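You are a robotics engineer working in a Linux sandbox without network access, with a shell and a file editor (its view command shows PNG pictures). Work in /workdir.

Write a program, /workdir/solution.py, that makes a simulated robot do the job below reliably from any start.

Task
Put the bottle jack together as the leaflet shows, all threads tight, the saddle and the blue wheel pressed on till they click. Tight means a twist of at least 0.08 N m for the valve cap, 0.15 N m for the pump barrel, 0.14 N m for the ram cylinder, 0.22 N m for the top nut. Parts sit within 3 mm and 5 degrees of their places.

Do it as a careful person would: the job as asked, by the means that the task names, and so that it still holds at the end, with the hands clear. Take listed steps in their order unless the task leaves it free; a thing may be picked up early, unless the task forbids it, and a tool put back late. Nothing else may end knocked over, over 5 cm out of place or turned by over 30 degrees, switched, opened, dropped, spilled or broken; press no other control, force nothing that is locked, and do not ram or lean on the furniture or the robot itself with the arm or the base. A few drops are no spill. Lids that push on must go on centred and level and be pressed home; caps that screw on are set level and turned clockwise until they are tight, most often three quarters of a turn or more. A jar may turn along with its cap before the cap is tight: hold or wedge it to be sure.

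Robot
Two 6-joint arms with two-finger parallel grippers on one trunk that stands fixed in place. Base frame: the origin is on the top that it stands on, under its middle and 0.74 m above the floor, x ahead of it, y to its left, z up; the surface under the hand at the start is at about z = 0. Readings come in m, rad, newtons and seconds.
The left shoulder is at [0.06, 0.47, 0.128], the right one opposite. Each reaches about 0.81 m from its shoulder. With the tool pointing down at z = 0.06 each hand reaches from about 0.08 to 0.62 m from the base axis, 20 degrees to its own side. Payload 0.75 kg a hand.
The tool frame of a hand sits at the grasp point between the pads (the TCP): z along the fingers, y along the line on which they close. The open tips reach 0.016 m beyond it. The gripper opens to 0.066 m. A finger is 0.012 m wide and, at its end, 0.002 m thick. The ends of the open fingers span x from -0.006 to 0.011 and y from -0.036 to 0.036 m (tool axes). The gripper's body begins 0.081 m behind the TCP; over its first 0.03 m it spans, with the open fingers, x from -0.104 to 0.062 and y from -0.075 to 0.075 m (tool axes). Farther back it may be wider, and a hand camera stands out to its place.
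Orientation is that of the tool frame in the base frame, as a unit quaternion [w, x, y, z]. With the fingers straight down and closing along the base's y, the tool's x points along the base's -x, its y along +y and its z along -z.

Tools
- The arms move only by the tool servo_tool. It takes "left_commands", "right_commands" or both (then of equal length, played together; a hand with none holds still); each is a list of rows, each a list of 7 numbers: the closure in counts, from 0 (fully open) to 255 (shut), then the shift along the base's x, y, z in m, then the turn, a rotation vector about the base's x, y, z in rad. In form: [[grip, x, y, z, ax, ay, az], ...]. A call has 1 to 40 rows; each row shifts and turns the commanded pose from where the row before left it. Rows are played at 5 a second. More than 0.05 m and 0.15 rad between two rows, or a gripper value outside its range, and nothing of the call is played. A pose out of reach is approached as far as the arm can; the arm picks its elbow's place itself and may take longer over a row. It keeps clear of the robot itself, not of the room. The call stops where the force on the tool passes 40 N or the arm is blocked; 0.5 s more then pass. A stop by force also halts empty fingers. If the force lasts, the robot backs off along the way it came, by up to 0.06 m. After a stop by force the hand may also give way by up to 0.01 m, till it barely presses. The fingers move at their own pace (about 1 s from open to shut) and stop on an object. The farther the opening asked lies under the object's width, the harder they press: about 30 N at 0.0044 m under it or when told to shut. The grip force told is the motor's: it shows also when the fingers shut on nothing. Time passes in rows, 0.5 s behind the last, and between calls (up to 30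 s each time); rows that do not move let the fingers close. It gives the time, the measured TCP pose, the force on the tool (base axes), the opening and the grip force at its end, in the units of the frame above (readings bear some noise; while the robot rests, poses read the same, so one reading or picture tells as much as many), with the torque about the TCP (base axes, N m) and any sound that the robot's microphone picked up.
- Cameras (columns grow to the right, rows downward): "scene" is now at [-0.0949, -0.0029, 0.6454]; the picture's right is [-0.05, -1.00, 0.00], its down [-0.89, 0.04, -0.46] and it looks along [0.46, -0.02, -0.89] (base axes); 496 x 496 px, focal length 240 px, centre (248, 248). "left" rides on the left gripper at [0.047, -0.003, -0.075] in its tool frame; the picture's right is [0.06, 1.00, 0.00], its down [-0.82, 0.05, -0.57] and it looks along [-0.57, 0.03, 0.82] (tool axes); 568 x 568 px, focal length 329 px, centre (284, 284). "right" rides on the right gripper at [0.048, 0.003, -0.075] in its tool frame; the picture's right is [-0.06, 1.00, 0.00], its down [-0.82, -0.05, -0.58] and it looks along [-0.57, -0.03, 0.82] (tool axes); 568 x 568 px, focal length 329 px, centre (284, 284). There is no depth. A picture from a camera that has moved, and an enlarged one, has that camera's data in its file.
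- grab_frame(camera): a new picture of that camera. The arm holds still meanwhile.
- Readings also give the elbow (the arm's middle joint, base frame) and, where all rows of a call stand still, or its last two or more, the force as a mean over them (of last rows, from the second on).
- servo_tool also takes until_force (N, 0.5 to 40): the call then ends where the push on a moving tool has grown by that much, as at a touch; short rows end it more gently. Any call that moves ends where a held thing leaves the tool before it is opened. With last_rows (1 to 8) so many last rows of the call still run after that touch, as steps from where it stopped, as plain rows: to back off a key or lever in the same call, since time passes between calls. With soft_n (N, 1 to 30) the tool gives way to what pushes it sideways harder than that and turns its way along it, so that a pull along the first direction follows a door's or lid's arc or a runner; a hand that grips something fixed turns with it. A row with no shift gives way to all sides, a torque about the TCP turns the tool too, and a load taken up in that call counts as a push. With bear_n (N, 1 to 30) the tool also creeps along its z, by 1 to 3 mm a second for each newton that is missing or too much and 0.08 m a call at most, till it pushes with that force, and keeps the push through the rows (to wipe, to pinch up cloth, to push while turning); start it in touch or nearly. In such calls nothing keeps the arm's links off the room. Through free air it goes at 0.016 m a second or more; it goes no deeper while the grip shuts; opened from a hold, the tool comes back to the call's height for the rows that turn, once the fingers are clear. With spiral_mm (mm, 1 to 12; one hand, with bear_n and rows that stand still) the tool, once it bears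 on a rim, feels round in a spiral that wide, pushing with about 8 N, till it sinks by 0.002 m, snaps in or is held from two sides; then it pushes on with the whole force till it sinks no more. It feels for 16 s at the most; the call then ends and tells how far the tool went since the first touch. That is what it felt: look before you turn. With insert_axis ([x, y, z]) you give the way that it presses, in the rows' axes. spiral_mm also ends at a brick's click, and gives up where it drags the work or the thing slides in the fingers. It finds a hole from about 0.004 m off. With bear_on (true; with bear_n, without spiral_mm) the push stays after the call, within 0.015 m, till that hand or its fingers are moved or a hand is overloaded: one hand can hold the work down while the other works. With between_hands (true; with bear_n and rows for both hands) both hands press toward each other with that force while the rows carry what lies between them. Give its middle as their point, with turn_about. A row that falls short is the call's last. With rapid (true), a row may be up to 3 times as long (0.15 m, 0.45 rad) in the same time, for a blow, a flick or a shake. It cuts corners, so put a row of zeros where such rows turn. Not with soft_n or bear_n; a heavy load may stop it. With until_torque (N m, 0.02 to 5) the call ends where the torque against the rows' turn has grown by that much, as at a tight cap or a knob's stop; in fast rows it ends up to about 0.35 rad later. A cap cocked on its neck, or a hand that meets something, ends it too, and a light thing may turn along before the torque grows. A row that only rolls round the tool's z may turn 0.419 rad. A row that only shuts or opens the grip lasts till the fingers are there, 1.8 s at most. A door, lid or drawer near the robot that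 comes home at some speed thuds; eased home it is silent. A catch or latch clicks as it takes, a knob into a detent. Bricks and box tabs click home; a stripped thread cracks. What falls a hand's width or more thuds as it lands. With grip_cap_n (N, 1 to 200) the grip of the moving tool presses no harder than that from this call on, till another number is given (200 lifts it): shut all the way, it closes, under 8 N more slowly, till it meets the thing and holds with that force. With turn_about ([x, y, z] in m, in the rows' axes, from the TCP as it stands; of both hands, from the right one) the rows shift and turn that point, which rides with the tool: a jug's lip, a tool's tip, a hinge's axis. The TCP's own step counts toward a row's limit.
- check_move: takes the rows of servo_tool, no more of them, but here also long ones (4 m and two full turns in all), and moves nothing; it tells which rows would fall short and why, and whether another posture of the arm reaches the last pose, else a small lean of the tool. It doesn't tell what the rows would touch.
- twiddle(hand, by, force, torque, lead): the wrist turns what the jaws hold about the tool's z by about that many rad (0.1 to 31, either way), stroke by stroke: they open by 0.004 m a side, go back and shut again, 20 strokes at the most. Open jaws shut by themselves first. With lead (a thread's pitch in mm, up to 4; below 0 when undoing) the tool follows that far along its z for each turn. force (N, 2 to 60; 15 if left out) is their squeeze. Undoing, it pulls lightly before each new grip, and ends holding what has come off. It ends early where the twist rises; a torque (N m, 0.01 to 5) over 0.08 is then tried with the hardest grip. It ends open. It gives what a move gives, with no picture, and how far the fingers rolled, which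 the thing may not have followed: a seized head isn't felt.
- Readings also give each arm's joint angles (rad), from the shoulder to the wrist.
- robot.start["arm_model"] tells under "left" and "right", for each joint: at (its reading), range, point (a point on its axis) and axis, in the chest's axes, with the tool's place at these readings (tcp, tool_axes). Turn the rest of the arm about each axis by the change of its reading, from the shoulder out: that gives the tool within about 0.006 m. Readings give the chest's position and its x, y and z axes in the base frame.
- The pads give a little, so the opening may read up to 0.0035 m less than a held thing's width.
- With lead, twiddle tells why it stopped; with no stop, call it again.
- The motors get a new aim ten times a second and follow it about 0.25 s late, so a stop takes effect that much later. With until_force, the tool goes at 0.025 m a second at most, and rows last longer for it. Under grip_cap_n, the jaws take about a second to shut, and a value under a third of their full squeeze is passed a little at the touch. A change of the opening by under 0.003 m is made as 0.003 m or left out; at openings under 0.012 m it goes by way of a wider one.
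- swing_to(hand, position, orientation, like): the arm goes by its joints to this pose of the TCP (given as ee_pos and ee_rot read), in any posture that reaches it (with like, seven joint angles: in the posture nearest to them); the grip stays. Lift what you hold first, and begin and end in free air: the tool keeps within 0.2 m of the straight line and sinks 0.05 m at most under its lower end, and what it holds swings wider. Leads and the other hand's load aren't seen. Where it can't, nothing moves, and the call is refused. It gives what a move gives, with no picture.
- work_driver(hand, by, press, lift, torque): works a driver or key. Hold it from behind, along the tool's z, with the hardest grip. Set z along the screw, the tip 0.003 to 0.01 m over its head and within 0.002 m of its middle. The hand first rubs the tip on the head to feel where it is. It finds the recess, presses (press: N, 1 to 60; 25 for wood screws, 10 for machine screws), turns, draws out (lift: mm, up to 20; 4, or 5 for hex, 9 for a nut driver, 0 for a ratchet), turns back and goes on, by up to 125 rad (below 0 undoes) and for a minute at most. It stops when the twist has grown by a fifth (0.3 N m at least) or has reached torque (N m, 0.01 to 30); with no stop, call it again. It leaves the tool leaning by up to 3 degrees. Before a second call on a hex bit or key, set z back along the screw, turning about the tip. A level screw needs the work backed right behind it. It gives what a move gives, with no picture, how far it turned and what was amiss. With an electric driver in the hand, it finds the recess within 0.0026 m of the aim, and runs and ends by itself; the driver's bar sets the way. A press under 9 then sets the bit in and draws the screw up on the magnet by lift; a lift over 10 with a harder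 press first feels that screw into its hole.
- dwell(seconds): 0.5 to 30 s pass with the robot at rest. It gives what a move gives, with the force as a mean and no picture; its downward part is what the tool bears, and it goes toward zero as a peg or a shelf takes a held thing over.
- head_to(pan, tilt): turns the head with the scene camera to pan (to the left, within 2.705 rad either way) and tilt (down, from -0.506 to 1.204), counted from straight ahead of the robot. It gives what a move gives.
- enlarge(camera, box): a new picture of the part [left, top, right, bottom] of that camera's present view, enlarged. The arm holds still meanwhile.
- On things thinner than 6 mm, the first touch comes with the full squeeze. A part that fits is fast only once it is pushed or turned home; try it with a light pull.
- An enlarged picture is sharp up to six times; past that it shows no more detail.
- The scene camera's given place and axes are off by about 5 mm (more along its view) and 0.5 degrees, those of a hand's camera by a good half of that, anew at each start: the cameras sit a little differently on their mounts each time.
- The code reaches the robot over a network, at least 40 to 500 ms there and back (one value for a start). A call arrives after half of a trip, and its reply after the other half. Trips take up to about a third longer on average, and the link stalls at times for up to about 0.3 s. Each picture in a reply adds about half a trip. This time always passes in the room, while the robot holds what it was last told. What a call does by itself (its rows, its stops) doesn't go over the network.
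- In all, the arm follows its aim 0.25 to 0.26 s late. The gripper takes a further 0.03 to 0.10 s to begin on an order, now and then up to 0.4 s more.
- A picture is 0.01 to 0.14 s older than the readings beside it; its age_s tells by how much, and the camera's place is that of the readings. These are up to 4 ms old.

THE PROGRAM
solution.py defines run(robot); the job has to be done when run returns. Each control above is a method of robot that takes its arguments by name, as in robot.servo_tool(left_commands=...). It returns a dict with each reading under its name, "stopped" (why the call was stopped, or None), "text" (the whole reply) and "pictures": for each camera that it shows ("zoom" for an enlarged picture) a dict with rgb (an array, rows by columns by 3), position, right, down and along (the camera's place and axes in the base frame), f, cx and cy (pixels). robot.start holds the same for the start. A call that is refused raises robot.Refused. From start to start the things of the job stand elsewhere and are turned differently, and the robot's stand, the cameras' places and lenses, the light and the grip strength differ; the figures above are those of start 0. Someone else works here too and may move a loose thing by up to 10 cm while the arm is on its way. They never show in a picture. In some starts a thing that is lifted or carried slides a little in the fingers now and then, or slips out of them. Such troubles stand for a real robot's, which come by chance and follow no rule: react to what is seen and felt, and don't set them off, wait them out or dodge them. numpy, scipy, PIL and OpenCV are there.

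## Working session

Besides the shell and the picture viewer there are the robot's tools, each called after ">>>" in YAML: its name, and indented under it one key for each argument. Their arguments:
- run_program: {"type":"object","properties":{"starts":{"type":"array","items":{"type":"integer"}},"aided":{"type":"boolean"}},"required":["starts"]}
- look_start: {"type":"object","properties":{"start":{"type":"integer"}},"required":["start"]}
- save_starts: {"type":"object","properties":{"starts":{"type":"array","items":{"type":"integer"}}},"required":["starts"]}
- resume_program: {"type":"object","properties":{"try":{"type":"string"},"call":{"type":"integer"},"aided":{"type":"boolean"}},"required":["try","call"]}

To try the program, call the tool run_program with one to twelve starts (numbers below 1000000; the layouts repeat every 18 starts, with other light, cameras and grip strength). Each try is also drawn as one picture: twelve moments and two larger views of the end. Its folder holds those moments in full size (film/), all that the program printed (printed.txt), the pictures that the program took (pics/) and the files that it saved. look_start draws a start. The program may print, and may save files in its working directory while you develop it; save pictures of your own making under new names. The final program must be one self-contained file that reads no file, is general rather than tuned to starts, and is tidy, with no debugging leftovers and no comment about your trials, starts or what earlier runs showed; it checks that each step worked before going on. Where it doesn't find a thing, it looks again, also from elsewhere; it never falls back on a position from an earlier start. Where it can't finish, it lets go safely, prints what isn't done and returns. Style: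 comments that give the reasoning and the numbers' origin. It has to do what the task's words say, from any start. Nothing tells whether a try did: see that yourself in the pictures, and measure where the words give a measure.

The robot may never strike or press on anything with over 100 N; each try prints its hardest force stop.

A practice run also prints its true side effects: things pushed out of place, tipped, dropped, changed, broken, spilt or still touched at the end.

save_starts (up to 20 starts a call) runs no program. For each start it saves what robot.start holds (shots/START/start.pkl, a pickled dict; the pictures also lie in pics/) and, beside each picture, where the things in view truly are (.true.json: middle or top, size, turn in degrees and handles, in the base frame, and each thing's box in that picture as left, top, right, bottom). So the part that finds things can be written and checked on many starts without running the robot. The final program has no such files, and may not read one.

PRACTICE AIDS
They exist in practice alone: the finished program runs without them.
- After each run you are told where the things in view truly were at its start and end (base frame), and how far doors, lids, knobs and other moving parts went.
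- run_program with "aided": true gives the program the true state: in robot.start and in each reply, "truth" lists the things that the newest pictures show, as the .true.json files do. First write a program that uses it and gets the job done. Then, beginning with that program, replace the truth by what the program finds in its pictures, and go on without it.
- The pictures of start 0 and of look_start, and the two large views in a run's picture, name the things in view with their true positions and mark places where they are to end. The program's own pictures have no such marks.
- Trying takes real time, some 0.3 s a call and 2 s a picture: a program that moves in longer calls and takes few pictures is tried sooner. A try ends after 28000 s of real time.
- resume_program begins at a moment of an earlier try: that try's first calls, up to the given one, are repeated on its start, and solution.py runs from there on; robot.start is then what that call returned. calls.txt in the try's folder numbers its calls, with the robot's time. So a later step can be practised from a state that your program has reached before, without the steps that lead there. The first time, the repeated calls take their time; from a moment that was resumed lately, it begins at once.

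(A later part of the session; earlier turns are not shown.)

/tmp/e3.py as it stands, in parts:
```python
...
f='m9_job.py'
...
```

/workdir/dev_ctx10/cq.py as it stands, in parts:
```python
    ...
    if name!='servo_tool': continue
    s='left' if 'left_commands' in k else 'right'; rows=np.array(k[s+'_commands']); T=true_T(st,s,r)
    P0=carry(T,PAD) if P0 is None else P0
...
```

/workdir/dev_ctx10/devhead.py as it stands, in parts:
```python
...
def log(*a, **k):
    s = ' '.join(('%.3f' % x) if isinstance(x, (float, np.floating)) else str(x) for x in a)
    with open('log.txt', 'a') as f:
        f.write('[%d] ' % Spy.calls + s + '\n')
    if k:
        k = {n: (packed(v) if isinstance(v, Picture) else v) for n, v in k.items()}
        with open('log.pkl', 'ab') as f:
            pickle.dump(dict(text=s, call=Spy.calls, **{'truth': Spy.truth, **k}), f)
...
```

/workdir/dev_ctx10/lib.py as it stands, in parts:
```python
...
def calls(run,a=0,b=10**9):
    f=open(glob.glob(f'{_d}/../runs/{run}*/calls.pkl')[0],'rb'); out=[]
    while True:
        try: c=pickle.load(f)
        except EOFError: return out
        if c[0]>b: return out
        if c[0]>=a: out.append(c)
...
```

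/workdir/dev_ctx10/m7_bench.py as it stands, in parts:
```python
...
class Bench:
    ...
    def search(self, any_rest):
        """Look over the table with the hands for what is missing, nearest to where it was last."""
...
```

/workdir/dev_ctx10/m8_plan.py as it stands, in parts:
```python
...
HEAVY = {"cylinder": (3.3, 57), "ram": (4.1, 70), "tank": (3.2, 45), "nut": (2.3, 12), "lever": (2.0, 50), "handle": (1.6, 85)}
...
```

```bash
cd /workdir/dev; cat m3_vision.py; cat lib.py
```

```text
# ---------------------------------------------------------------- pictures and edges

class Picture:
    """One picture. T is the camera's pose, with x to the right, y down and z along the view."""

    def __init__(self, shot):
        self.raw = shot["rgb"]  # DEV
        self.rgb = cv2.GaussianBlur(shot["rgb"].astype(np.float32), (0, 0), 0.7)
        self.f, self.centre = shot["f"], np.array([shot["cx"], shot["cy"]]) - 0.5
        axes = Rotation.from_matrix(np.c_[shot["right"], shot["down"], shot["along"]])
        self.T = pose(shot["position"], axes.as_matrix())
        self.size = np.array(self.rgb.shape[1::-1])
        self.hues, self.level = None, 100   # the pixels' classes and the table's brightness, once worked out

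    def pixels(self, points):
        """Where points, given in the camera's axes, are in the picture."""
        return points[..., :2] / np.maximum(points[..., 2:], 1e-3) * self.f + self.centre

    def rays(self, pixels):
        flat = (np.asarray(pixels, float) - self.centre) / self.f
        return unit(np.concatenate([flat, np.ones(flat.shape[:-1] + (1,))], axis=-1))

    def inside(self, pixels, margin=3):
        return np.all((pixels > margin) & (pixels < self.size - 1 - margin), axis=-1)

    def colours(self, pixels):
        pixels = pixels.astype(np.float32)
        return cv2.remap(self.rgb, pixels[..., 0], pixels[..., 1], cv2.INTER_LINEAR,
                         borderMode=cv2.BORDER_REPLICATE)


class Outline:
    """The edges of one body that the camera should see, given what hides it."""

    def __init__(self, pic, solids, T, others=()):
        points, tangents = map(np.vstack, zip(*(s.edges(inv(T)[:3, 3]) for s in solids)))
        seen = carry(T, points)
        at = pic.pixels(seen)
        along = pic.pixels(seen + 0.1 * MM * tangents @ T[:3, :3].T) - at
        # An edge that points at the camera has no direction in the picture.
        keep = np.flatnonzero(pic.inside(at) & (seen[:, 2] > 0.02)
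                              & (np.linalg.norm(along, axis=1) > 0.2 * 0.1 * MM * pic.f / seen[:, 2]))
        at, normal = at[keep], unit(along[keep])[:, ::-1] * [1, -1]
        depth = np.linalg.norm(seen[keep], axis=1)
        aside = normal * (0.25 * MM * pic.f / depth)[:, None]
        bodies = [(solids, T), *others]
        (far0, own0, stuff0, n0), (far1, own1, stuff1, n1) = (
            cast(bodies, pic.rays(at + s * aside)) for s in (-1, 1))
        free0, free1 = far0 > depth - 2.5 * MM, far1 > depth - 2.5 * MM
        # Beside the outline of a round wall, the body itself comes well before the edge.
        visible = ((own0 == 0) & (free1 | free0 & (own1 == 0))) | ((own1 == 0) & free0)
        with np.errstate(invalid="ignore"):
            gap = np.abs(far0 - far1) > 3 * MM
        unlike = stuff0 != stuff1
        crease = np.sum(n0 * n1, axis=1) < np.cos(25 * DEG)
        use = visible & (unlike | gap | crease)
        self.index, self.points, self.normal = keep[use], points[keep[use]], normal[use]
        self.sides = np.c_[stuff0, stuff1][use]
        # Faces of one stuff differ by shading alone, which is less sure than a change of stuff.
        self.weight = np.where(unlike, 1.0, np.where(gap, 0.6, 0.35))[use]


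def contrast(pic, outline, at, reach):
    """How much of an edge there is at each step across the outline, within reach pixels.
    Shadows change brightness but hardly the hue, so a change of hue counts more."""
    steps = np.arange(-reach - 1, reach + 2)
    across = at[:, None] + steps[:, None] * outline.normal[:, None]
    along = (outline.normal[:, ::-1] * [1, -1])[:, None]
    rgb = sum(pic.colours(across + k * along) for k in (-1.2, 0, 1.2)) / 3
    change = (rgb[:, 2:] - rgb[:, :-2]) / 2
    mean = cv2.blur(rgb, (7, 1))[:, 1:-1]
    level = np.linalg.norm(mean, axis=2) + 25
    bright = np.sum(change * unit(mean), axis=2)
    hue = change - bright[..., None] * unit(mean)
    strength = np.sqrt(bright ** 2 + 6 * np.sum(hue ** 2, axis=2)) / level
    # Where red paint meets anything else, the redness must change the right way.
    sign = (outline.sides[:, 1] == RED).astype(float) - (outline.sides[:, 0] == RED)
    redder = 4 * (hue[..., 0] - hue[..., 1]) * sign[:, None] / level
    return np.where(sign[:, None] != 0, np.clip(np.minimum(strength, redder), 0, None), strength)


def nearest_edges(strength, spread):
    """For each row the offset of the best edge, favouring near ones, and how sure it is."""
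    reach = strength.shape[1] // 2
    left, mid, right = strength[:, :-2], strength[:, 1:-1], strength[:, 2:]
    steps = np.arange(1 - reach, reach)
    sure = mid / (mid + 0.04)
    merit = np.where((mid > left) & (mid >= right), sure * np.exp(-0.5 * (steps / spread) ** 2), 0)
    k = np.arange(len(mid)), merit.argmax(axis=1)
    fine = 0.5 * (left[k] - right[k]) / np.minimum(left[k] - 2 * mid[k] + right[k], -1e-9)
    return steps[k[1]] + np.clip(fine, -0.5, 0.5), np.where(merit[k] > 0, sure[k], 0) ** 2


def fit(pic, solids, T, doubt, others=(), reach=6, prior=None, axes=np.eye(4)):
    """Fit a body's pose in the camera's axes to the edges in the picture. doubt holds the standard
    deviations of its prior pose along and about axes, a frame given in its own. Gives the pose, the
    share of the outline that lies on edges, and the 6 x 6 information that the picture gave."""
    prior = T if prior is None else prior
    change = step_map(axes)
    stiff = change.T @ np.diag(1 / np.square(doubt)) @ change
    info, share = np.zeros((6, 6)), 0.0
    for n, spread in enumerate(np.geomspace(max(reach / 2, 1.5), 1.5, 6)):
        if n % 3 == 0:
            outline = Outline(pic, solids, T, others)
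            if len(outline.points) < 12:
                return T, 0.0, info
        at = pic.pixels(carry(T, outline.points))
        offset, sure = nearest_edges(contrast(pic, outline, at, int(2 * spread) + 2), spread)
        goal = np.sum(at * outline.normal, axis=1) + offset
        for _ in range(3):
            seen = carry(T, outline.points)
            miss = goal - np.sum(pic.pixels(seen) * outline.normal, axis=1)
            lever = np.c_[outline.normal, -np.sum(outline.normal * seen[:, :2], axis=1) / seen[:, 2]]
            lever = (lever * pic.f / seen[:, 2:]) @ T[:3, :3]
            J = np.c_[lever, np.cross(outline.points, lever)]
            # Neighbouring points err alike, so each counts as if it were unsure by 1.3 pixels and 0.3 mm.
            unsure = 1.3 ** 2 + (0.3 * MM * pic.f / seen[:, 2]) ** 2
            w = outline.weight * sure / (1 + (miss / (0.55 * spread)) ** 2) ** 2 / unsure
            info = (J.T * w) @ J
            T = nudged(T, np.linalg.solve(info + stiff, (J.T * w) @ miss + stiff @ step_between(T, prior)))
        share = np.sum(outline.weight * np.sqrt(sure) * (np.abs(miss) < 1.3)) / np.sum(outline.weight)
    return T, share, info


def mosaic(shots):
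    """One picture from enlarged parts of the same view."""
    cx, cy = max(s["cx"] for s in shots), max(s["cy"] for s in shots)
    corners = [(round(cx - s["cx"]), round(cy - s["cy"])) for s in shots]
    h, w = shots[0]["rgb"].shape[:2]
    rgb = np.zeros((max(y for _, y in corners) + h, max(x for x, _ in corners) + w, 3), np.uint8)
    for (x, y), shot in zip(corners, shots):
        rgb[y:y + h, x:x + w] = shot["rgb"]
    return Picture({**shots[0], "rgb": rgb, "cx": cx, "cy": cy})
import glob,os,pickle,sys,time
from PIL import Image, ImageDraw
_d=os.path.dirname(os.path.abspath(__file__))
def source(): return ''.join(open(f).read() for f in sorted(glob.glob(_d+'/m[0-9]*.py')))
for _f in sorted(glob.glob(_d+'/m[0-9]*.py')): exec(compile(open(_f).read(),_f,'exec'))
np.set_printoptions(precision=2,suppress=True,linewidth=170)
def overlay(pic,bodies,scale=1,cols=((0,255,0),(0,255,255),(255,0,255),(255,255,0)),gain=1.4,others=()):
    im=np.clip(pic.rgb*gain,0,255).astype(np.uint8)
    im=cv2.resize(im,None,fx=scale,fy=scale,interpolation=cv2.INTER_CUBIC)
    for i,(s,T) in enumerate(bodies):
        o=Outline(pic,s,T,[b for j,b in enumerate(bodies) if j!=i]+list(others))
        for p in pic.pixels(carry(T,o.points)):
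            q=np.rint((p+.5)*scale-.5).astype(int); im[max(q[1],0):q[1]+1+(scale>=2),max(q[0],0):q[0]+1+(scale>=2)]=cols[i%len(cols)]
    return im
def sheet(ims,n,fn='/tmp/a.png',labels=None):
    h=max(i.shape[0] for i in ims); w=max(i.shape[1] for i in ims)
    W=Image.new('RGB',(w*n,h*((len(ims)+n-1)//n)))
    for k,i in enumerate(ims):
        im=Image.fromarray(np.ascontiguousarray(i))
        if labels: ImageDraw.Draw(im).text((3,3),str(labels[k]),fill=(255,255,255))
        W.paste(im,(w*(k%n),h*(k//n)))
    W.save(fn)
exec(open(_d+'/devhead.py').read())
def log(*a,**k):
    if os.environ.get("V"): print(*a)
def unpack(d):
    T=d['T']; p=Picture(dict(rgb=d['rgb'],f=d['f'],cx=d['centre'][0]+.5,cy=d['centre'][1]+.5,right=T[:3,0],down=T[:3,1],along=T[:3,2],position=T[:3,3])); p.read=d['read']; return p
def entries(run):
    f=open(glob.glob(f'{_d}/../runs/{run}*/log.pkl')[0],'rb'); out=[]
    while True:
        try: e=pickle.load(f)
        except EOFError: return out
        out.append({k:(unpack(v) if isinstance(v,dict) and 'rgb' in v else v) for k,v in e.items()})
def calls(run,a=0,b=10**9):
    f=open(glob.glob(f'{_d}/../runs/{run}*/calls.pkl')[0],'rb'); out=[]
    while True:
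        try: c=pickle.load(f)
        except EOFError: return out
        if c[0]>b: return out
        if c[0]>=a: out.append(c)
def rot_of(r,side):
    w,*x=r[side+'_ee_rot']; return Rotation.from_quat([*x,w]).as_matrix()
```

```bash
cd /workdir/dev; export OMP_NUM_THREADS=1; cat > /tmp/t.py <<'E'
from t_load import *
R=pickle.load(open('/tmp/loadtr.pkl','rb'))
print(len(L),len(R))
def rule(o,r,base=0.25,m_slid=0.06,m_sw=0.06,sw_kinds=None,wide=True):
    n0=r['first'][1]
    def sc(k):
        s,n=r[k][:2]
        v=(s-base)*min(1,n/max(n0,1e-6))
        if k=='first': return v
        v-=m_slid
        if k.startswith('sw') or k=='wide':
            if sw_kinds is not None and o['kind'] not in sw_kinds: return -9
            if o['kind']=='wheel': return -9
            v-=m_sw
        return v
    return max(r,key=sc)
def old(o,r):
    ks=[k for k in r if k not in('first','slid','down20')] if o['kind']!='wheel' else [k for k in r if k=='slid' or k.startswith('down')]
    k=max(ks,key=lambda k:r[k][0]); return k if r[k][0]>r['first'][0]+0.08 else 'first'
def ev(f,name,show=False):
    bad=[]
    for o,r in zip(L,R):
        k=f(o,r); t,p=r[k][3]; bt=min(r[j][3][0]/2+r[j][3][1] for j in r)
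        if t/2+p>bt+2.5: bad.append((o['run'][-2:],o['call'],o['kind'],k,round(r['first'][0],2),round(r[k][0],2),round(t),round(p,1),min(r,key=lambda j:r[j][3][0]/2+r[j][3][1])))
    print(name,len(bad))
    if show:
        for b in bad: print('  ',b)
ev(old,'old')
for base in (0.1,0.25):
  for ms in (0.04,0.08):
    for mw in (0.04,0.08,0.12):
        ev(lambda o,r:rule(o,r,base,ms,mw),(base,ms,mw))
H=set(HEAVY)
ev(lambda o,r:rule(o,r,0.25,0.06,0.04,H),'heavy',True)
ev(lambda o,r:rule(o,r,0.25,0.06,0.1),'all',True)
E
python3 - < /tmp/t.py
```

```text
882 882
old 20
(0.1, 0.04, 0.04) 20
(0.1, 0.04, 0.08) 21
(0.1, 0.04, 0.12) 22
(0.1, 0.08, 0.04) 21
(0.1, 0.08, 0.08) 21
(0.1, 0.08, 0.12) 22
(0.25, 0.04, 0.04) 19
(0.25, 0.04, 0.08) 22
(0.25, 0.04, 0.12) 23
(0.25, 0.08, 0.04) 20
(0.25, 0.08, 0.08) 22
(0.25, 0.08, 0.12) 23
heavy 22
   ('46', 79, 'valve', 'down5', np.float64(0.59), np.float64(0.71), 2, np.float64(3.3), 'first')
   ('46', 852, 'ram', 'down20', np.float64(0.33), np.float64(0.52), 22, np.float64(35.7), 'sw32')
   ('46', 857, 'ram', 'down20', np.float64(0.41), np.float64(0.62), 29, np.float64(34.6), 'sw32')
   ('46', 909, 'ram', 'down20', np.float64(0.42), np.float64(0.51), 24, np.float64(35.3), 'sw32')
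   ('46', 911, 'ram', 'down20', np.float64(0.41), np.float64(0.56), 25, np.float64(34.8), 'sw32')
   ('38', 522, 'washer', 'first', np.float64(0.54), np.float64(0.54), 39, np.float64(1.0), 'sw-40')
   ('58', 811, 'seal', 'down10', np.float64(0.32), np.float64(0.4), 0, np.float64(9.3), 'slid')
   ('58', 817, 'seal', 'first', np.float64(0.41), np.float64(0.41), 10, np.float64(3.1), 'sw8')
   ('58', 893, 'cylinder', 'down10', np.float64(0.44), np.float64(0.56), 1, np.float64(13.5), 'first')
   ('62', 1637, 'ram', 'slid', np.float64(0.36), np.float64(0.56), 0, np.float64(5.5), 'first')
   ('63', 1249, 'seal', 'down5', np.float64(0.4), np.float64(0.49), 9, np.float64(3.6), 'sw-16')
   ('67', 460, 'washer', 'down5', np.float64(0.39), np.float64(0.5), 39, np.float64(4.5), 'sw-40')
   ('73', 441, 'washer', 'down5', np.float64(0.27), np.float64(0.36), 25, np.float64(4.3), 'sw24')
   ('75', 1121, 'ram', 'slid', np.float64(0.54), np.float64(0.64), 1, np.float64(4.4), 'first')
   ('75', 1128, 'ram', 'first', np.float64(0.66), np.float64(0.66), 3, np.float64(4.2), 'wide')
   ('75', 1153, 'ram', 'slid', np.float64(0.49), np.float64(0.56), 6, np.float64(8.3), 'wide')
   ('76', 1782, 'plunger', 'down5', np.float64(0.44), np.float64(0.56), 6, np.float64(4.6), 'sw8')
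   ('84', 205, 'valve', 'down20', np.float64(0.36), np.float64(0.6), 1, np.float64(18.2), 'sw8')
   ('85', 594, 'washer', 'first', np.float64(0.37), np.float64(0.37), 10, np.float64(1.2), 'sw8')
   ('88', 1159, 'ram', 'down5', np.float64(0.34), np.float64(0.47), 23, np.float64(28.3), 'sw32')
   ('88', 1165, 'ram', 'first', np.float64(0.54), np.float64(0.54), 10, np.float64(13.0), 'sw8')
   ('88', 1424, 'tank', 'first', np.float64(0.22), np.float64(0.22), 3, np.float64(14.1), 'wide')
all 22
   ('46', 79, 'valve', 'down5', np.float64(0.59), np.float64(0.71), 2, np.float64(3.3), 'first')
   ('46', 852, 'ram', 'down20', np.float64(0.33), np.float64(0.52), 22, np.float64(35.7), 'sw32')
   ('46', 857, 'ram', 'down20', np.float64(0.41), np.float64(0.62), 29, np.float64(34.6), 'sw32')
   ('46', 909, 'ram', 'down20', np.float64(0.42), np.float64(0.51), 24, np.float64(35.3), 'sw32')
   ('46', 911, 'ram', 'down20', np.float64(0.41), np.float64(0.56), 25, np.float64(34.8), 'sw32')
   ('46', 961, 'ram', 'down5', np.float64(0.31), np.float64(0.44), 25, np.float64(29.6), 'sw24')
   ('38', 522, 'washer', 'sw-16', np.float64(0.54), np.float64(0.8), 25, np.float64(1.7), 'sw-40')
   ('53', 1175, 'ram', 'down20', np.float64(0.37), np.float64(0.44), 20, np.float64(29.6), 'sw24')
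   ('53', 1181, 'ram', 'slid', np.float64(0.43), np.float64(0.57), 3, np.float64(5.1), 'wide')
   ('58', 811, 'seal', 'down10', np.float64(0.32), np.float64(0.4), 0, np.float64(9.3), 'slid')
   ('58', 817, 'seal', 'first', np.float64(0.41), np.float64(0.41), 10, np.float64(3.1), 'sw8')
   ('58', 893, 'cylinder', 'down10', np.float64(0.44), np.float64(0.56), 1, np.float64(13.5), 'first')
   ('62', 1637, 'ram', 'slid', np.float64(0.36), np.float64(0.56), 0, np.float64(5.5), 'first')
   ('63', 1249, 'seal', 'down5', np.float64(0.4), np.float64(0.49), 9, np.float64(3.6), 'sw-16')
   ('67', 460, 'washer', 'sw-32', np.float64(0.39), np.float64(0.72), 8, np.float64(0.9), 'sw-40')
   ('75', 1121, 'ram', 'slid', np.float64(0.54), np.float64(0.64), 1, np.float64(4.4), 'first')
   ('75', 1128, 'ram', 'first', np.float64(0.66), np.float64(0.66), 3, np.float64(4.2), 'wide')
   ('75', 1153, 'ram', 'slid', np.float64(0.49), np.float64(0.56), 6, np.float64(8.3), 'wide')
   ('76', 1782, 'plunger', 'down5', np.float64(0.44), np.float64(0.56), 6, np.float64(4.6), 'sw8')
   ('88', 1159, 'ram', 'down5', np.float64(0.34), np.float64(0.47), 23, np.float64(28.3), 'sw32')
   ('88', 1165, 'ram', 'first', np.float64(0.54), np.float64(0.54), 10, np.float64(13.0), 'sw8')
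   ('88', 1424, 'tank', 'first', np.float64(0.22), np.float64(0.22), 3, np.float64(14.1), 'wide')
```

```bash
cd /workdir/dev; export OMP_NUM_THREADS=1; cat > /tmp/t.py <<'E'
from t_load import *
R=pickle.load(open('/tmp/loadtr.pkl','rb'))
for o,r in zip(L,R):
    if r['first'][3][0]>5 or r['first'][3][1]>4:
        n0=r['first'][1]; sc=lambda k:(r[k][0]-.25)*min(1,r[k][1]/n0)
        ks=sorted(r,key=sc,reverse=True)[:3]; b=min(r,key=lambda j:r[j][3][0]/2+r[j][3][1])
        f=lambda k:'%s %.2f(%.0f,%.0f)'%(k,sc(k),*r[k][3])
        print(o['run'][1:3]+'/'+o['run'][-2:],o['call'],o['kind'],f('first'),'|',' '.join(map(f,ks)),'| best',f(b),np.round(r[b][4][[0,2,3,4]]).astype(int))
E
python3 - < /tmp/t.py
```

```text
41/46 717 cylinder first 0.07(1,5) | wide 0.24(0,3) slid 0.24(0,3) down5 0.18(1,6) | best slid 0.24(0,3) [0 2 0 1]
41/46 852 ram first 0.08(22,27) | down20 0.24(22,36) sw32 0.18(2,5) down5 0.14(22,27) | best sw32 0.18(2,5) [-1  0  0 32]
41/46 857 ram first 0.16(30,27) | down20 0.32(29,35) down10 0.21(29,30) down5 0.18(30,28) | best sw32 0.17(3,5) [-1  2  0 33]
41/46 909 ram first 0.17(25,29) | down20 0.24(24,35) down10 0.22(25,31) down5 0.19(25,30) | best sw32 0.15(1,6) [ 0  0  0 31]
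41/46 911 ram first 0.16(25,29) | down20 0.27(25,35) down10 0.25(25,31) down5 0.20(25,30) | best sw32 0.18(1,3) [-1  2  0 30]
41/46 961 ram first 0.06(25,29) | sw24 0.23(1,2) sw16 0.20(7,9) down5 0.18(25,30) | best sw24 0.23(1,2) [-1  5  0 28]
41/53 175 cap first 0.36(6,0) | first 0.36(6,0) wide 0.35(6,1) slid 0.35(6,1) | best first 0.36(6,0) [0 0 0 0]
42/38 522 washer first 0.29(39,1) | sw-16 0.55(25,2) sw-24 0.54(21,2) sw-40 0.54(2,2) | best sw-40 0.54(2,2) [ -1   0   0 -38]
42/38 525 washer first 0.48(27,2) | first 0.48(27,2) slid 0.47(27,2) wide 0.46(27,2) | best first 0.48(27,2) [0 0 0 0]
42/53 199 cap first 0.40(6,1) | first 0.40(6,1) wide 0.40(6,1) slid 0.39(6,1) | best wide 0.40(6,1) [0 0 0 0]
42/53 1175 ram first 0.12(20,19) | sw16 0.23(5,5) sw-8 0.20(17,26) sw24 0.20(3,5) | best sw24 0.20(3,5) [ 0  1  0 24]
42/53 1181 ram first 0.18(3,5) | wide 0.38(1,2) slid 0.31(3,5) sw8 0.25(2,4) | best wide 0.38(1,2) [-1  0  0  3]
43/54 1945 handle first 0.08(0,4) | sw-8 0.40(1,1) sw8 0.40(1,1) slid 0.39(0,1) | best down5 0.36(0,1) [0 4 0 0]
43/55 1852 cylinder first -0.08(0,6) | wide 0.28(1,4) slid 0.28(1,4) down5 0.26(1,8) | best slid 0.28(1,4) [1 5 0 0]
43/55 2114 tank first 0.18(0,4) | wide 0.28(0,1) slid 0.28(0,1) sw8 0.28(0,1) | best slid 0.28(0,1) [-1  3  0  0]
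43/55 2164 tank first 0.03(3,4) | wide 0.31(1,3) sw8 0.31(1,3) slid 0.30(1,3) | best sw16 0.09(3,1) [ 0 -1  0  6]
43/55 2241 tank first -0.02(1,8) | down5 0.21(1,2) down10 0.12(1,4) slid 0.06(0,4) | best down5 0.21(1,2) [4 5 0 0]
43/55 2276 tank first -0.02(2,9) | down5 0.34(0,2) slid 0.33(0,2) wide 0.32(0,2) | best down5 0.34(0,2) [2 8 0 2]
43/58 358 cap first 0.36(14,3) | slid 0.38(14,3) wide 0.37(13,3) first 0.36(14,3) | best wide 0.37(13,3) [ 0  0  0 -1]
43/58 467 washer first 0.39(7,1) | first 0.39(7,1) slid 0.37(7,1) wide 0.37(5,1) | best wide 0.37(5,1) [ 0  1  0 -2]
43/58 817 seal first 0.16(10,3) | sw-8 0.18(6,2) wide 0.18(8,3) slid 0.17(10,3) | best sw8 0.13(3,3) [0 0 0 7]
43/58 893 cylinder first 0.19(1,4) | wide 0.31(1,5) down10 0.31(1,14) slid 0.31(1,5) | best first 0.19(1,4) [0 0 0 0]
43/58 1504 wheel first 0.36(13,2) | first 0.36(13,2) slid 0.35(13,2) wide 0.35(12,1) | best wide 0.35(12,1) [0 0 0 1]
43/62 1643 ram first 0.27(1,5) | wide 0.44(1,5) slid 0.41(1,4) down5 0.34(0,8) | best slid 0.41(1,4) [0 0 0 2]
43/63 96 valve first 0.55(2,4) | first 0.55(2,4) slid 0.54(1,4) wide 0.54(1,4) | best slid 0.54(1,4) [0 0 1 0]
43/63 119 tank first 0.32(0,4) | first 0.32(0,4) wide 0.31(0,4) slid 0.31(0,4) | best first 0.32(0,4) [0 0 0 0]
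43/63 1151 ram first 0.05(23,20) | sw24 0.31(0,2) sw32 0.17(2,4) sw16 0.13(8,4) | best sw24 0.31(0,2) [-2  0  0 25]
43/63 1249 seal first 0.15(9,2) | down5 0.24(9,4) wide 0.22(4,2) sw-8 0.18(6,2) | best sw-16 0.17(1,2) [ 1  0  0 -8]
43/67 460 washer first 0.14(39,0) | sw-32 0.47(8,1) sw-24 0.46(11,1) sw-40 0.46(1,2) | best sw-40 0.46(1,2) [  0  -2   0 -39]
43/67 466 washer first 0.40(7,0) | wide 0.45(7,2) slid 0.45(7,2) first 0.40(7,0) | best first 0.40(7,0) [0 0 0 0]
43/67 548 washer first 0.42(29,1) | first 0.42(29,1) slid 0.40(28,2) wide 0.40(28,2) | best first 0.42(29,1) [0 1 0 0]
44/73 441 washer first 0.02(25,1) | sw24 0.26(0,1) sw16 0.24(3,1) sw32 0.17(7,1) | best sw24 0.26(0,1) [ 0  0  1 25]
44/73 1065 cylinder first -0.09(0,7) | wide 0.52(0,2) slid 0.52(0,2) down20 0.25(1,19) | best wide 0.52(0,2) [1 6 0 0]
44/75 416 barrel first 0.35(1,4) | wide 0.44(2,4) slid 0.44(1,4) first 0.35(1,4) | best slid 0.44(1,4) [0 1 0 0]
44/75 1128 ram first 0.41(3,4) | wide 0.42(1,2) first 0.41(3,4) slid 0.40(3,5) | best wide 0.42(1,2) [0 0 0 2]
44/75 1153 ram first 0.24(7,9) | sw16 0.35(2,4) sw8 0.33(2,4) wide 0.33(1,4) | best wide 0.33(1,4) [-1  1  0  8]
44/76 522 washer first 0.44(6,3) | wide 0.45(6,3) first 0.44(6,3) slid 0.44(6,3) | best slid 0.44(6,3) [ 1 -1  0  0]
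44/76 1742 plunger first 0.24(1,7) | slid 0.56(1,2) wide 0.47(1,2) sw8 0.33(5,6) | best slid 0.56(1,2) [ 1 -6  0  0]
44/76 1782 plunger first 0.19(6,2) | sw16 0.36(2,3) sw-16 0.34(7,7) down5 0.30(6,5) | best sw8 0.29(2,2) [ 0  3  0 13]
44/77 128 valve first 0.54(31,3) | wide 0.54(31,3) first 0.54(31,3) slid 0.54(31,3) | best wide 0.54(31,3) [0 0 0 0]
44/85 195 valve first 0.40(30,5) | first 0.40(30,5) wide 0.32(31,5) slid 0.31(31,5) | best first 0.40(30,5) [0 0 0 0]
44/85 202 valve first 0.45(32,6) | wide 0.49(32,6) slid 0.45(32,6) first 0.45(32,6) | best first 0.45(32,6) [0 0 0 0]
44/85 594 washer first 0.12(10,1) | sw16 0.48(1,0) sw8 0.48(0,0) wide 0.45(0,1) | best sw8 0.48(0,0) [ 0 -1  0 11]
44/86 911 cylinder first 0.15(1,13) | down20 0.40(0,4) down10 0.36(0,3) down5 0.33(0,8) | best down10 0.36(0,3) [ 2 10  0  0]
44/87 69 valve first 0.56(0,4) | first 0.56(0,4) slid 0.54(0,5) wide 0.54(0,5) | best first 0.56(0,4) [0 0 0 0]
44/88 1025 cylinder first 0.07(0,5) | wide 0.51(0,1) slid 0.51(0,1) down10 0.35(0,6) | best slid 0.51(0,1) [-2  5  0 -1]
44/88 1159 ram first 0.09(24,26) | wide 0.24(23,30) sw24 0.22(4,5) down5 0.21(23,28) | best sw32 0.20(5,5) [ 0  1  0 32]
44/88 1165 ram first 0.29(10,13) | slid 0.30(10,13) first 0.29(10,13) sw8 0.28(4,5) | best sw8 0.28(4,5) [1 0 0 8]
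44/88 1267 tank first -0.16(3,25) | sw-40 -0.04(37,21) wide -0.06(4,26) sw-24 -0.06(22,21) | best sw-8 -0.06(6,22) [-1 -1  0 -9]
44/88 1424 tank first -0.03(3,14) | wide 0.01(0,12) sw-8 -0.00(0,14) slid -0.02(2,12) | best wide 0.01(0,12) [-2  0  0 -3]
```

```bash
cd /workdir/runs; grep -h "travel .* False" 04[34]*/log.txt | wc -l; for d in 04[34]*; do awk -v d=$d '/ plan | aside /{p=$0} /travel .* False/{print d, $0, "<=", substr(p,1,130)}' $d/log.txt; done | head -50; grep -h " plan \(ram\|tank\|nut\|cylinder\)" 044*/log.txt | awk '{print $3, $7, $8, ($0 ~ /to \[.* 0\.?[0-9]* *\] cam/)}' | sort | uniq -c
```

```text
14
043_start54 [55] travel left False 0.500 79 <= 
043_start60 [78] travel left False 0.500 61 <= [55] aside tank 0.003 left [225. 375.   0.]
043_start62 [1478] travel left False 0.500 59 <= [1478] plan cylinder 0.014 left tilts [0, 0] to [205.91 192.01  18.  ] cam [-0.5   0.87] hold (100, 0.0, 0)
043_start63 [127] travel right False 0.500 70 <= [104] aside tank 0.002 right [ 100. -275.    0.]
043_start63 [1147] travel right False 1 87 <= [1130] plan ram 1.125 right tilts [30, 30] to [188.77  33.45  18.  ] cam [0.22 0.84] hold (126, 0.5235987755982988, 0)
043_start67 [55] travel left False 0.500 64 <= 
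043_start70 [84] travel left False 0.500 65 <= [57] aside barrel 0.053 right [ 100.  -104.5   12.6]
044_start77 [55] travel left False 0.500 78 <= 
044_start79 [78] travel left False 0.500 77 <= 
044_start79 [1498] travel right False 0.500 85 <= [1498] plan saddle 0.890 left tilts [30, 30] to [232.11 126.16 154.5 ] cam [-0.43  0.75] hold (10.5, -0.5235987755982988, 0)
044_start83 [55] travel left False 0.500 75 <= 
044_start85 [55] travel left False 0.500 63 <= 
044_start88 [57] travel left False 0.500 65 <= 
044_start88 [1156] travel right False 1 45 <= [1136] plan ram 1.859 right tilts [45, 45] to [277.03  69.56  18.  ] cam [-0.68  0.18] hold (126, 0.7853981633974483, 0)
     19 cylinder [0, 0] 0
     13 cylinder [30, 60] 1
      8 cylinder [45, 45] 0
      9 cylinder [45, 45] 1
      6 nut [0, 0] 0
      1 nut [0, 0] 1
      1 nut [45, 45] 1
      1 ram [0, 0] 0
      1 ram [0, 0] 1
      5 ram [15, 15] 0
      4 ram [15, 15] 1
      2 ram [30, 30] 0
      4 ram [45, 45] 0
      4 tank [0, 0] 0
      8 tank [15, 15] 0
      1 tank [30, 30] 0
      2 tank [30, 60] 0
```

```bash
cd /workdir/runs; for d in 044_start7[3569] 044_start87 043*; do awk -v d=$d '/saved 15 /{p=1} /saved 16 /{p=0} p && /\] (home|spiral|bear) /{printf "%s %s %s%s%s%s; ", $2,$4,$6,$7,$8,$9} END{print d}' $d/log.txt | grep home; done | cut -c1-420; python3 - <<'E'
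import re,glob,numpy as np,collections
out=collections.defaultdict(list)
for f in glob.glob('/workdir/runs/04[34]*/log.txt'):
    last=None;kind=None
    for l in open(f):
        w=l.split()
        if len(w)<2: continue
        if w[1]=='plan': kind=w[2]
        if w[1]=='bear': last=l
        if w[1]=='TROUBLE': last=None
        if w[1]=='saved' and last and not w[2].startswith('t'):
            s=np.array(re.search(r'side \[(.*?)\]',last).group(1).split(),float); out[kind].append(round(float(np.linalg.norm(s)),1)); last=None
for k,v in out.items(): print(k,len(v),np.median(v),sorted(v)[-5:])
E
```

```text
bear -3.9 [-0.51.85-0.]; bear -3.7 [-0.51.65-0.]; home -0.8 [-0.25-0.020.63]tilt; home -0.9 [-0.48-0.040.61]tilt; 044_start73
bear 0.2 [0.891.360.]; bear 0.2 [0.841.240.]; home -1.1 [1.060.010.78]tilt; home -1.1 [1.730.020.16]tilt; 044_start75
bear 10.1 [0.843.830.]; bear 9.2 [1.223.920.]; bear 8.7 [0.953.630.]; spiral -0.4 [0.97-5.520.; bear -0.4 [0.49-6.460.; home 4.1 [0.470.020.3]; home 4.0 [0.670.020.45]tilt; 044_start76
bear 15.6 [-0.48-0.540.]; spiral 1.0 [-0.17-1.650.]; bear -0.9 [0.16-4.630.; bear -0.9 [0.06-4.430.; home 8.6 [0.48-0.11.25]; home 8.6 [0.36-0.081.16]; 044_start79
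bear -1.0 [0.14-0.4-0.; bear -1.3 [0.24-0.4-0.; home -1.5 [0.650.05-0.32]; home -1.5 [0.650.05-0.32]; 044_start87
bear -1.3 [0.85-1.090.; bear -1.5 [0.75-0.960.; home -0.3 [-0.21-0.310.17]tilt; home -0.2 [-0.18-0.280.2]; 043_start54
bear -1.7 [0.52.190.]; bear -1.6 [0.371.770.]; home -0.7 [0.920.141.43]tilt; home -1.3 [2.050.31-1.1; 043_start58
bear -0.8 [-0.22.290.]; bear -1.0 [-0.22.290.]; home 0.8 [1.23-0.040.44]; home 0.8 [1.16-0.040.44]; 043_start60
bear -1.0 [1.63-1.730.; bear -1.1 [1.63-1.760.; home -0.4 [0.210.420.37]tilt; home -0.4 [0.240.50.57]tilt; 043_start62
bear -0.4 [0.29-1.510.; bear -0.4 [0.39-1.510.; home -1.2 [0.420.78-0.45]; home -1.4 [0.591.08-0.68]; 043_start63
valve 38 1.25 [2.1, 2.1, 2.3, 4.5, 9.8]
cap 33 0.8 [1.7, 1.8, 1.9, 2.1, 2.2]
washer 18 1.3 [1.7, 2.0, 2.0, 2.1, 2.6]
barrel 14 1.05 [1.3, 1.3, 1.8, 2.1, 2.4]
cylinder 15 1.5 [1.8, 1.8, 1.9, 2.2, 2.7]
ram 17 1.0 [1.8, 1.9, 2.5, 5.7, 17.0]
tank 16 1.1 [1.8, 1.9, 2.1, 2.9, 3.4]
nut 11 1.2 [1.7, 1.8, 1.9, 2.5, 2.7]
wheel 11 0.7 [0.9, 1.4, 1.5, 2.1, 2.2]
saddle 10 1.35 [1.5, 1.5, 2.1, 2.6, 3.6]
spring 10 0.95 [1.0, 1.1, 1.3, 1.5, 2.0]
plunger 10 1.25 [1.4, 1.4, 1.6, 1.7, 2.0]
lever 10 1.75 [1.8, 2.3, 2.4, 4.4, 6.5]
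pin 8 2.2 [1.8, 2.6, 2.7, 2.9, 3.1]
handle 6 2.7 [2.0, 2.2, 3.2, 4.1, 4.2]
```

```bash
cd /workdir/dev; export OMP_NUM_THREADS=1; cat > /tmp/t.py <<'E'
from lib import *
import re
for d in sorted(glob.glob('../runs/04[1-4]*')):
    lines=open(d+'/log.txt').read().split('\n') if os.path.exists(d+'/log.txt') else []
    g=None
    for i,l in enumerate(lines):
        if ' gripped ' in l: g=int(l[1:l.index(']')])
        if 'TROUBLE' in l and 'slipped' in l:
            n=int(l[1:l.index(']')]); cs=calls(os.path.basename(d),g,n)
            side='left' if 'left_commands' in cs[-1][2] else 'right'
            p=np.array([c[3][side+'_ee_pos'] for c in cs if side+'_ee_pos' in c[3]]); t=[c[3]['clock'] for c in cs if 'clock' in c[3]]
            print(d[8:],l[:40],'calls',n-g,'t %.0f'%(t[-1]-t[0]),'moved',((p[-1]-p[0])*1e3).round(),'z %.0f'%(p[-1][2]*1e3),(cs[-1][3]['stopped'] or '')[:30])
E
python3 - < /tmp/t.py
```

```text
041_start46 [355] TROUBLE the barrel slipped out of  calls 4 t 6 moved [ 45. -57.  74.] z 118 stopped in row 5 (left hand): 
042_start46 [895] TROUBLE the cylinder slipped out o calls 4 t 7 moved [-100.   64.  115.] z 143 stopped in row 8 (right hand):
042_start46 [925] TROUBLE the cylinder slipped out o calls 4 t 8 moved [-75. 164. 158.] z 184 stopped in row 13 (left hand):
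042_start53 [463] TROUBLE the barrel slipped out of  calls 4 t 5 moved [30. 50. 64.] z 108 stopped in row 5 (right hand):
043_start54 [1842] TROUBLE the pin slipped out of th calls 4 t 11 moved [ 46.  54. 187.] z 206 stopped in row 29 (left hand):
043_start60 [2576] TROUBLE the handle slipped out of calls 4 t 6 moved [-2. -1. 40.] z 65 stopped in row 1 (left hand): 
044_start73 [533] TROUBLE the barrel slipped out of  calls 3 t 4 moved [ 1.  1. 42.] z 66 stopped in row 2 (right hand):
044_start73 [1296] TROUBLE the ram slipped out of th calls 3 t 4 moved [ 2.  2. 44.] z 183 stopped in row 2 (right hand):
044_start77 [130] TROUBLE the valve slipped out of t calls 24 t 33 moved [   7. -294.   49.] z 81 stopped in row 1 (left hand): 
044_start79 [1732] TROUBLE the pin slipped out of th calls 4 t 7 moved [ 35. -14. 173.] z 194 stopped in row 7 (left hand): 
044_start80 [834] TROUBLE the cylinder slipped out o calls 3 t 4 moved [ 3. -0. 44.] z 67 stopped in row 2 (left hand): 
044_start88 [894] TROUBLE the cylinder slipped out o calls 3 t 4 moved [-0. -3. 44.] z 73 stopped in row 3 (left hand): 
044_start88 [1308] TROUBLE the tank slipped out of t calls 3 t 3 moved [ 2. -1. 43.] z 80 stopped in row 2 (left hand): 
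```

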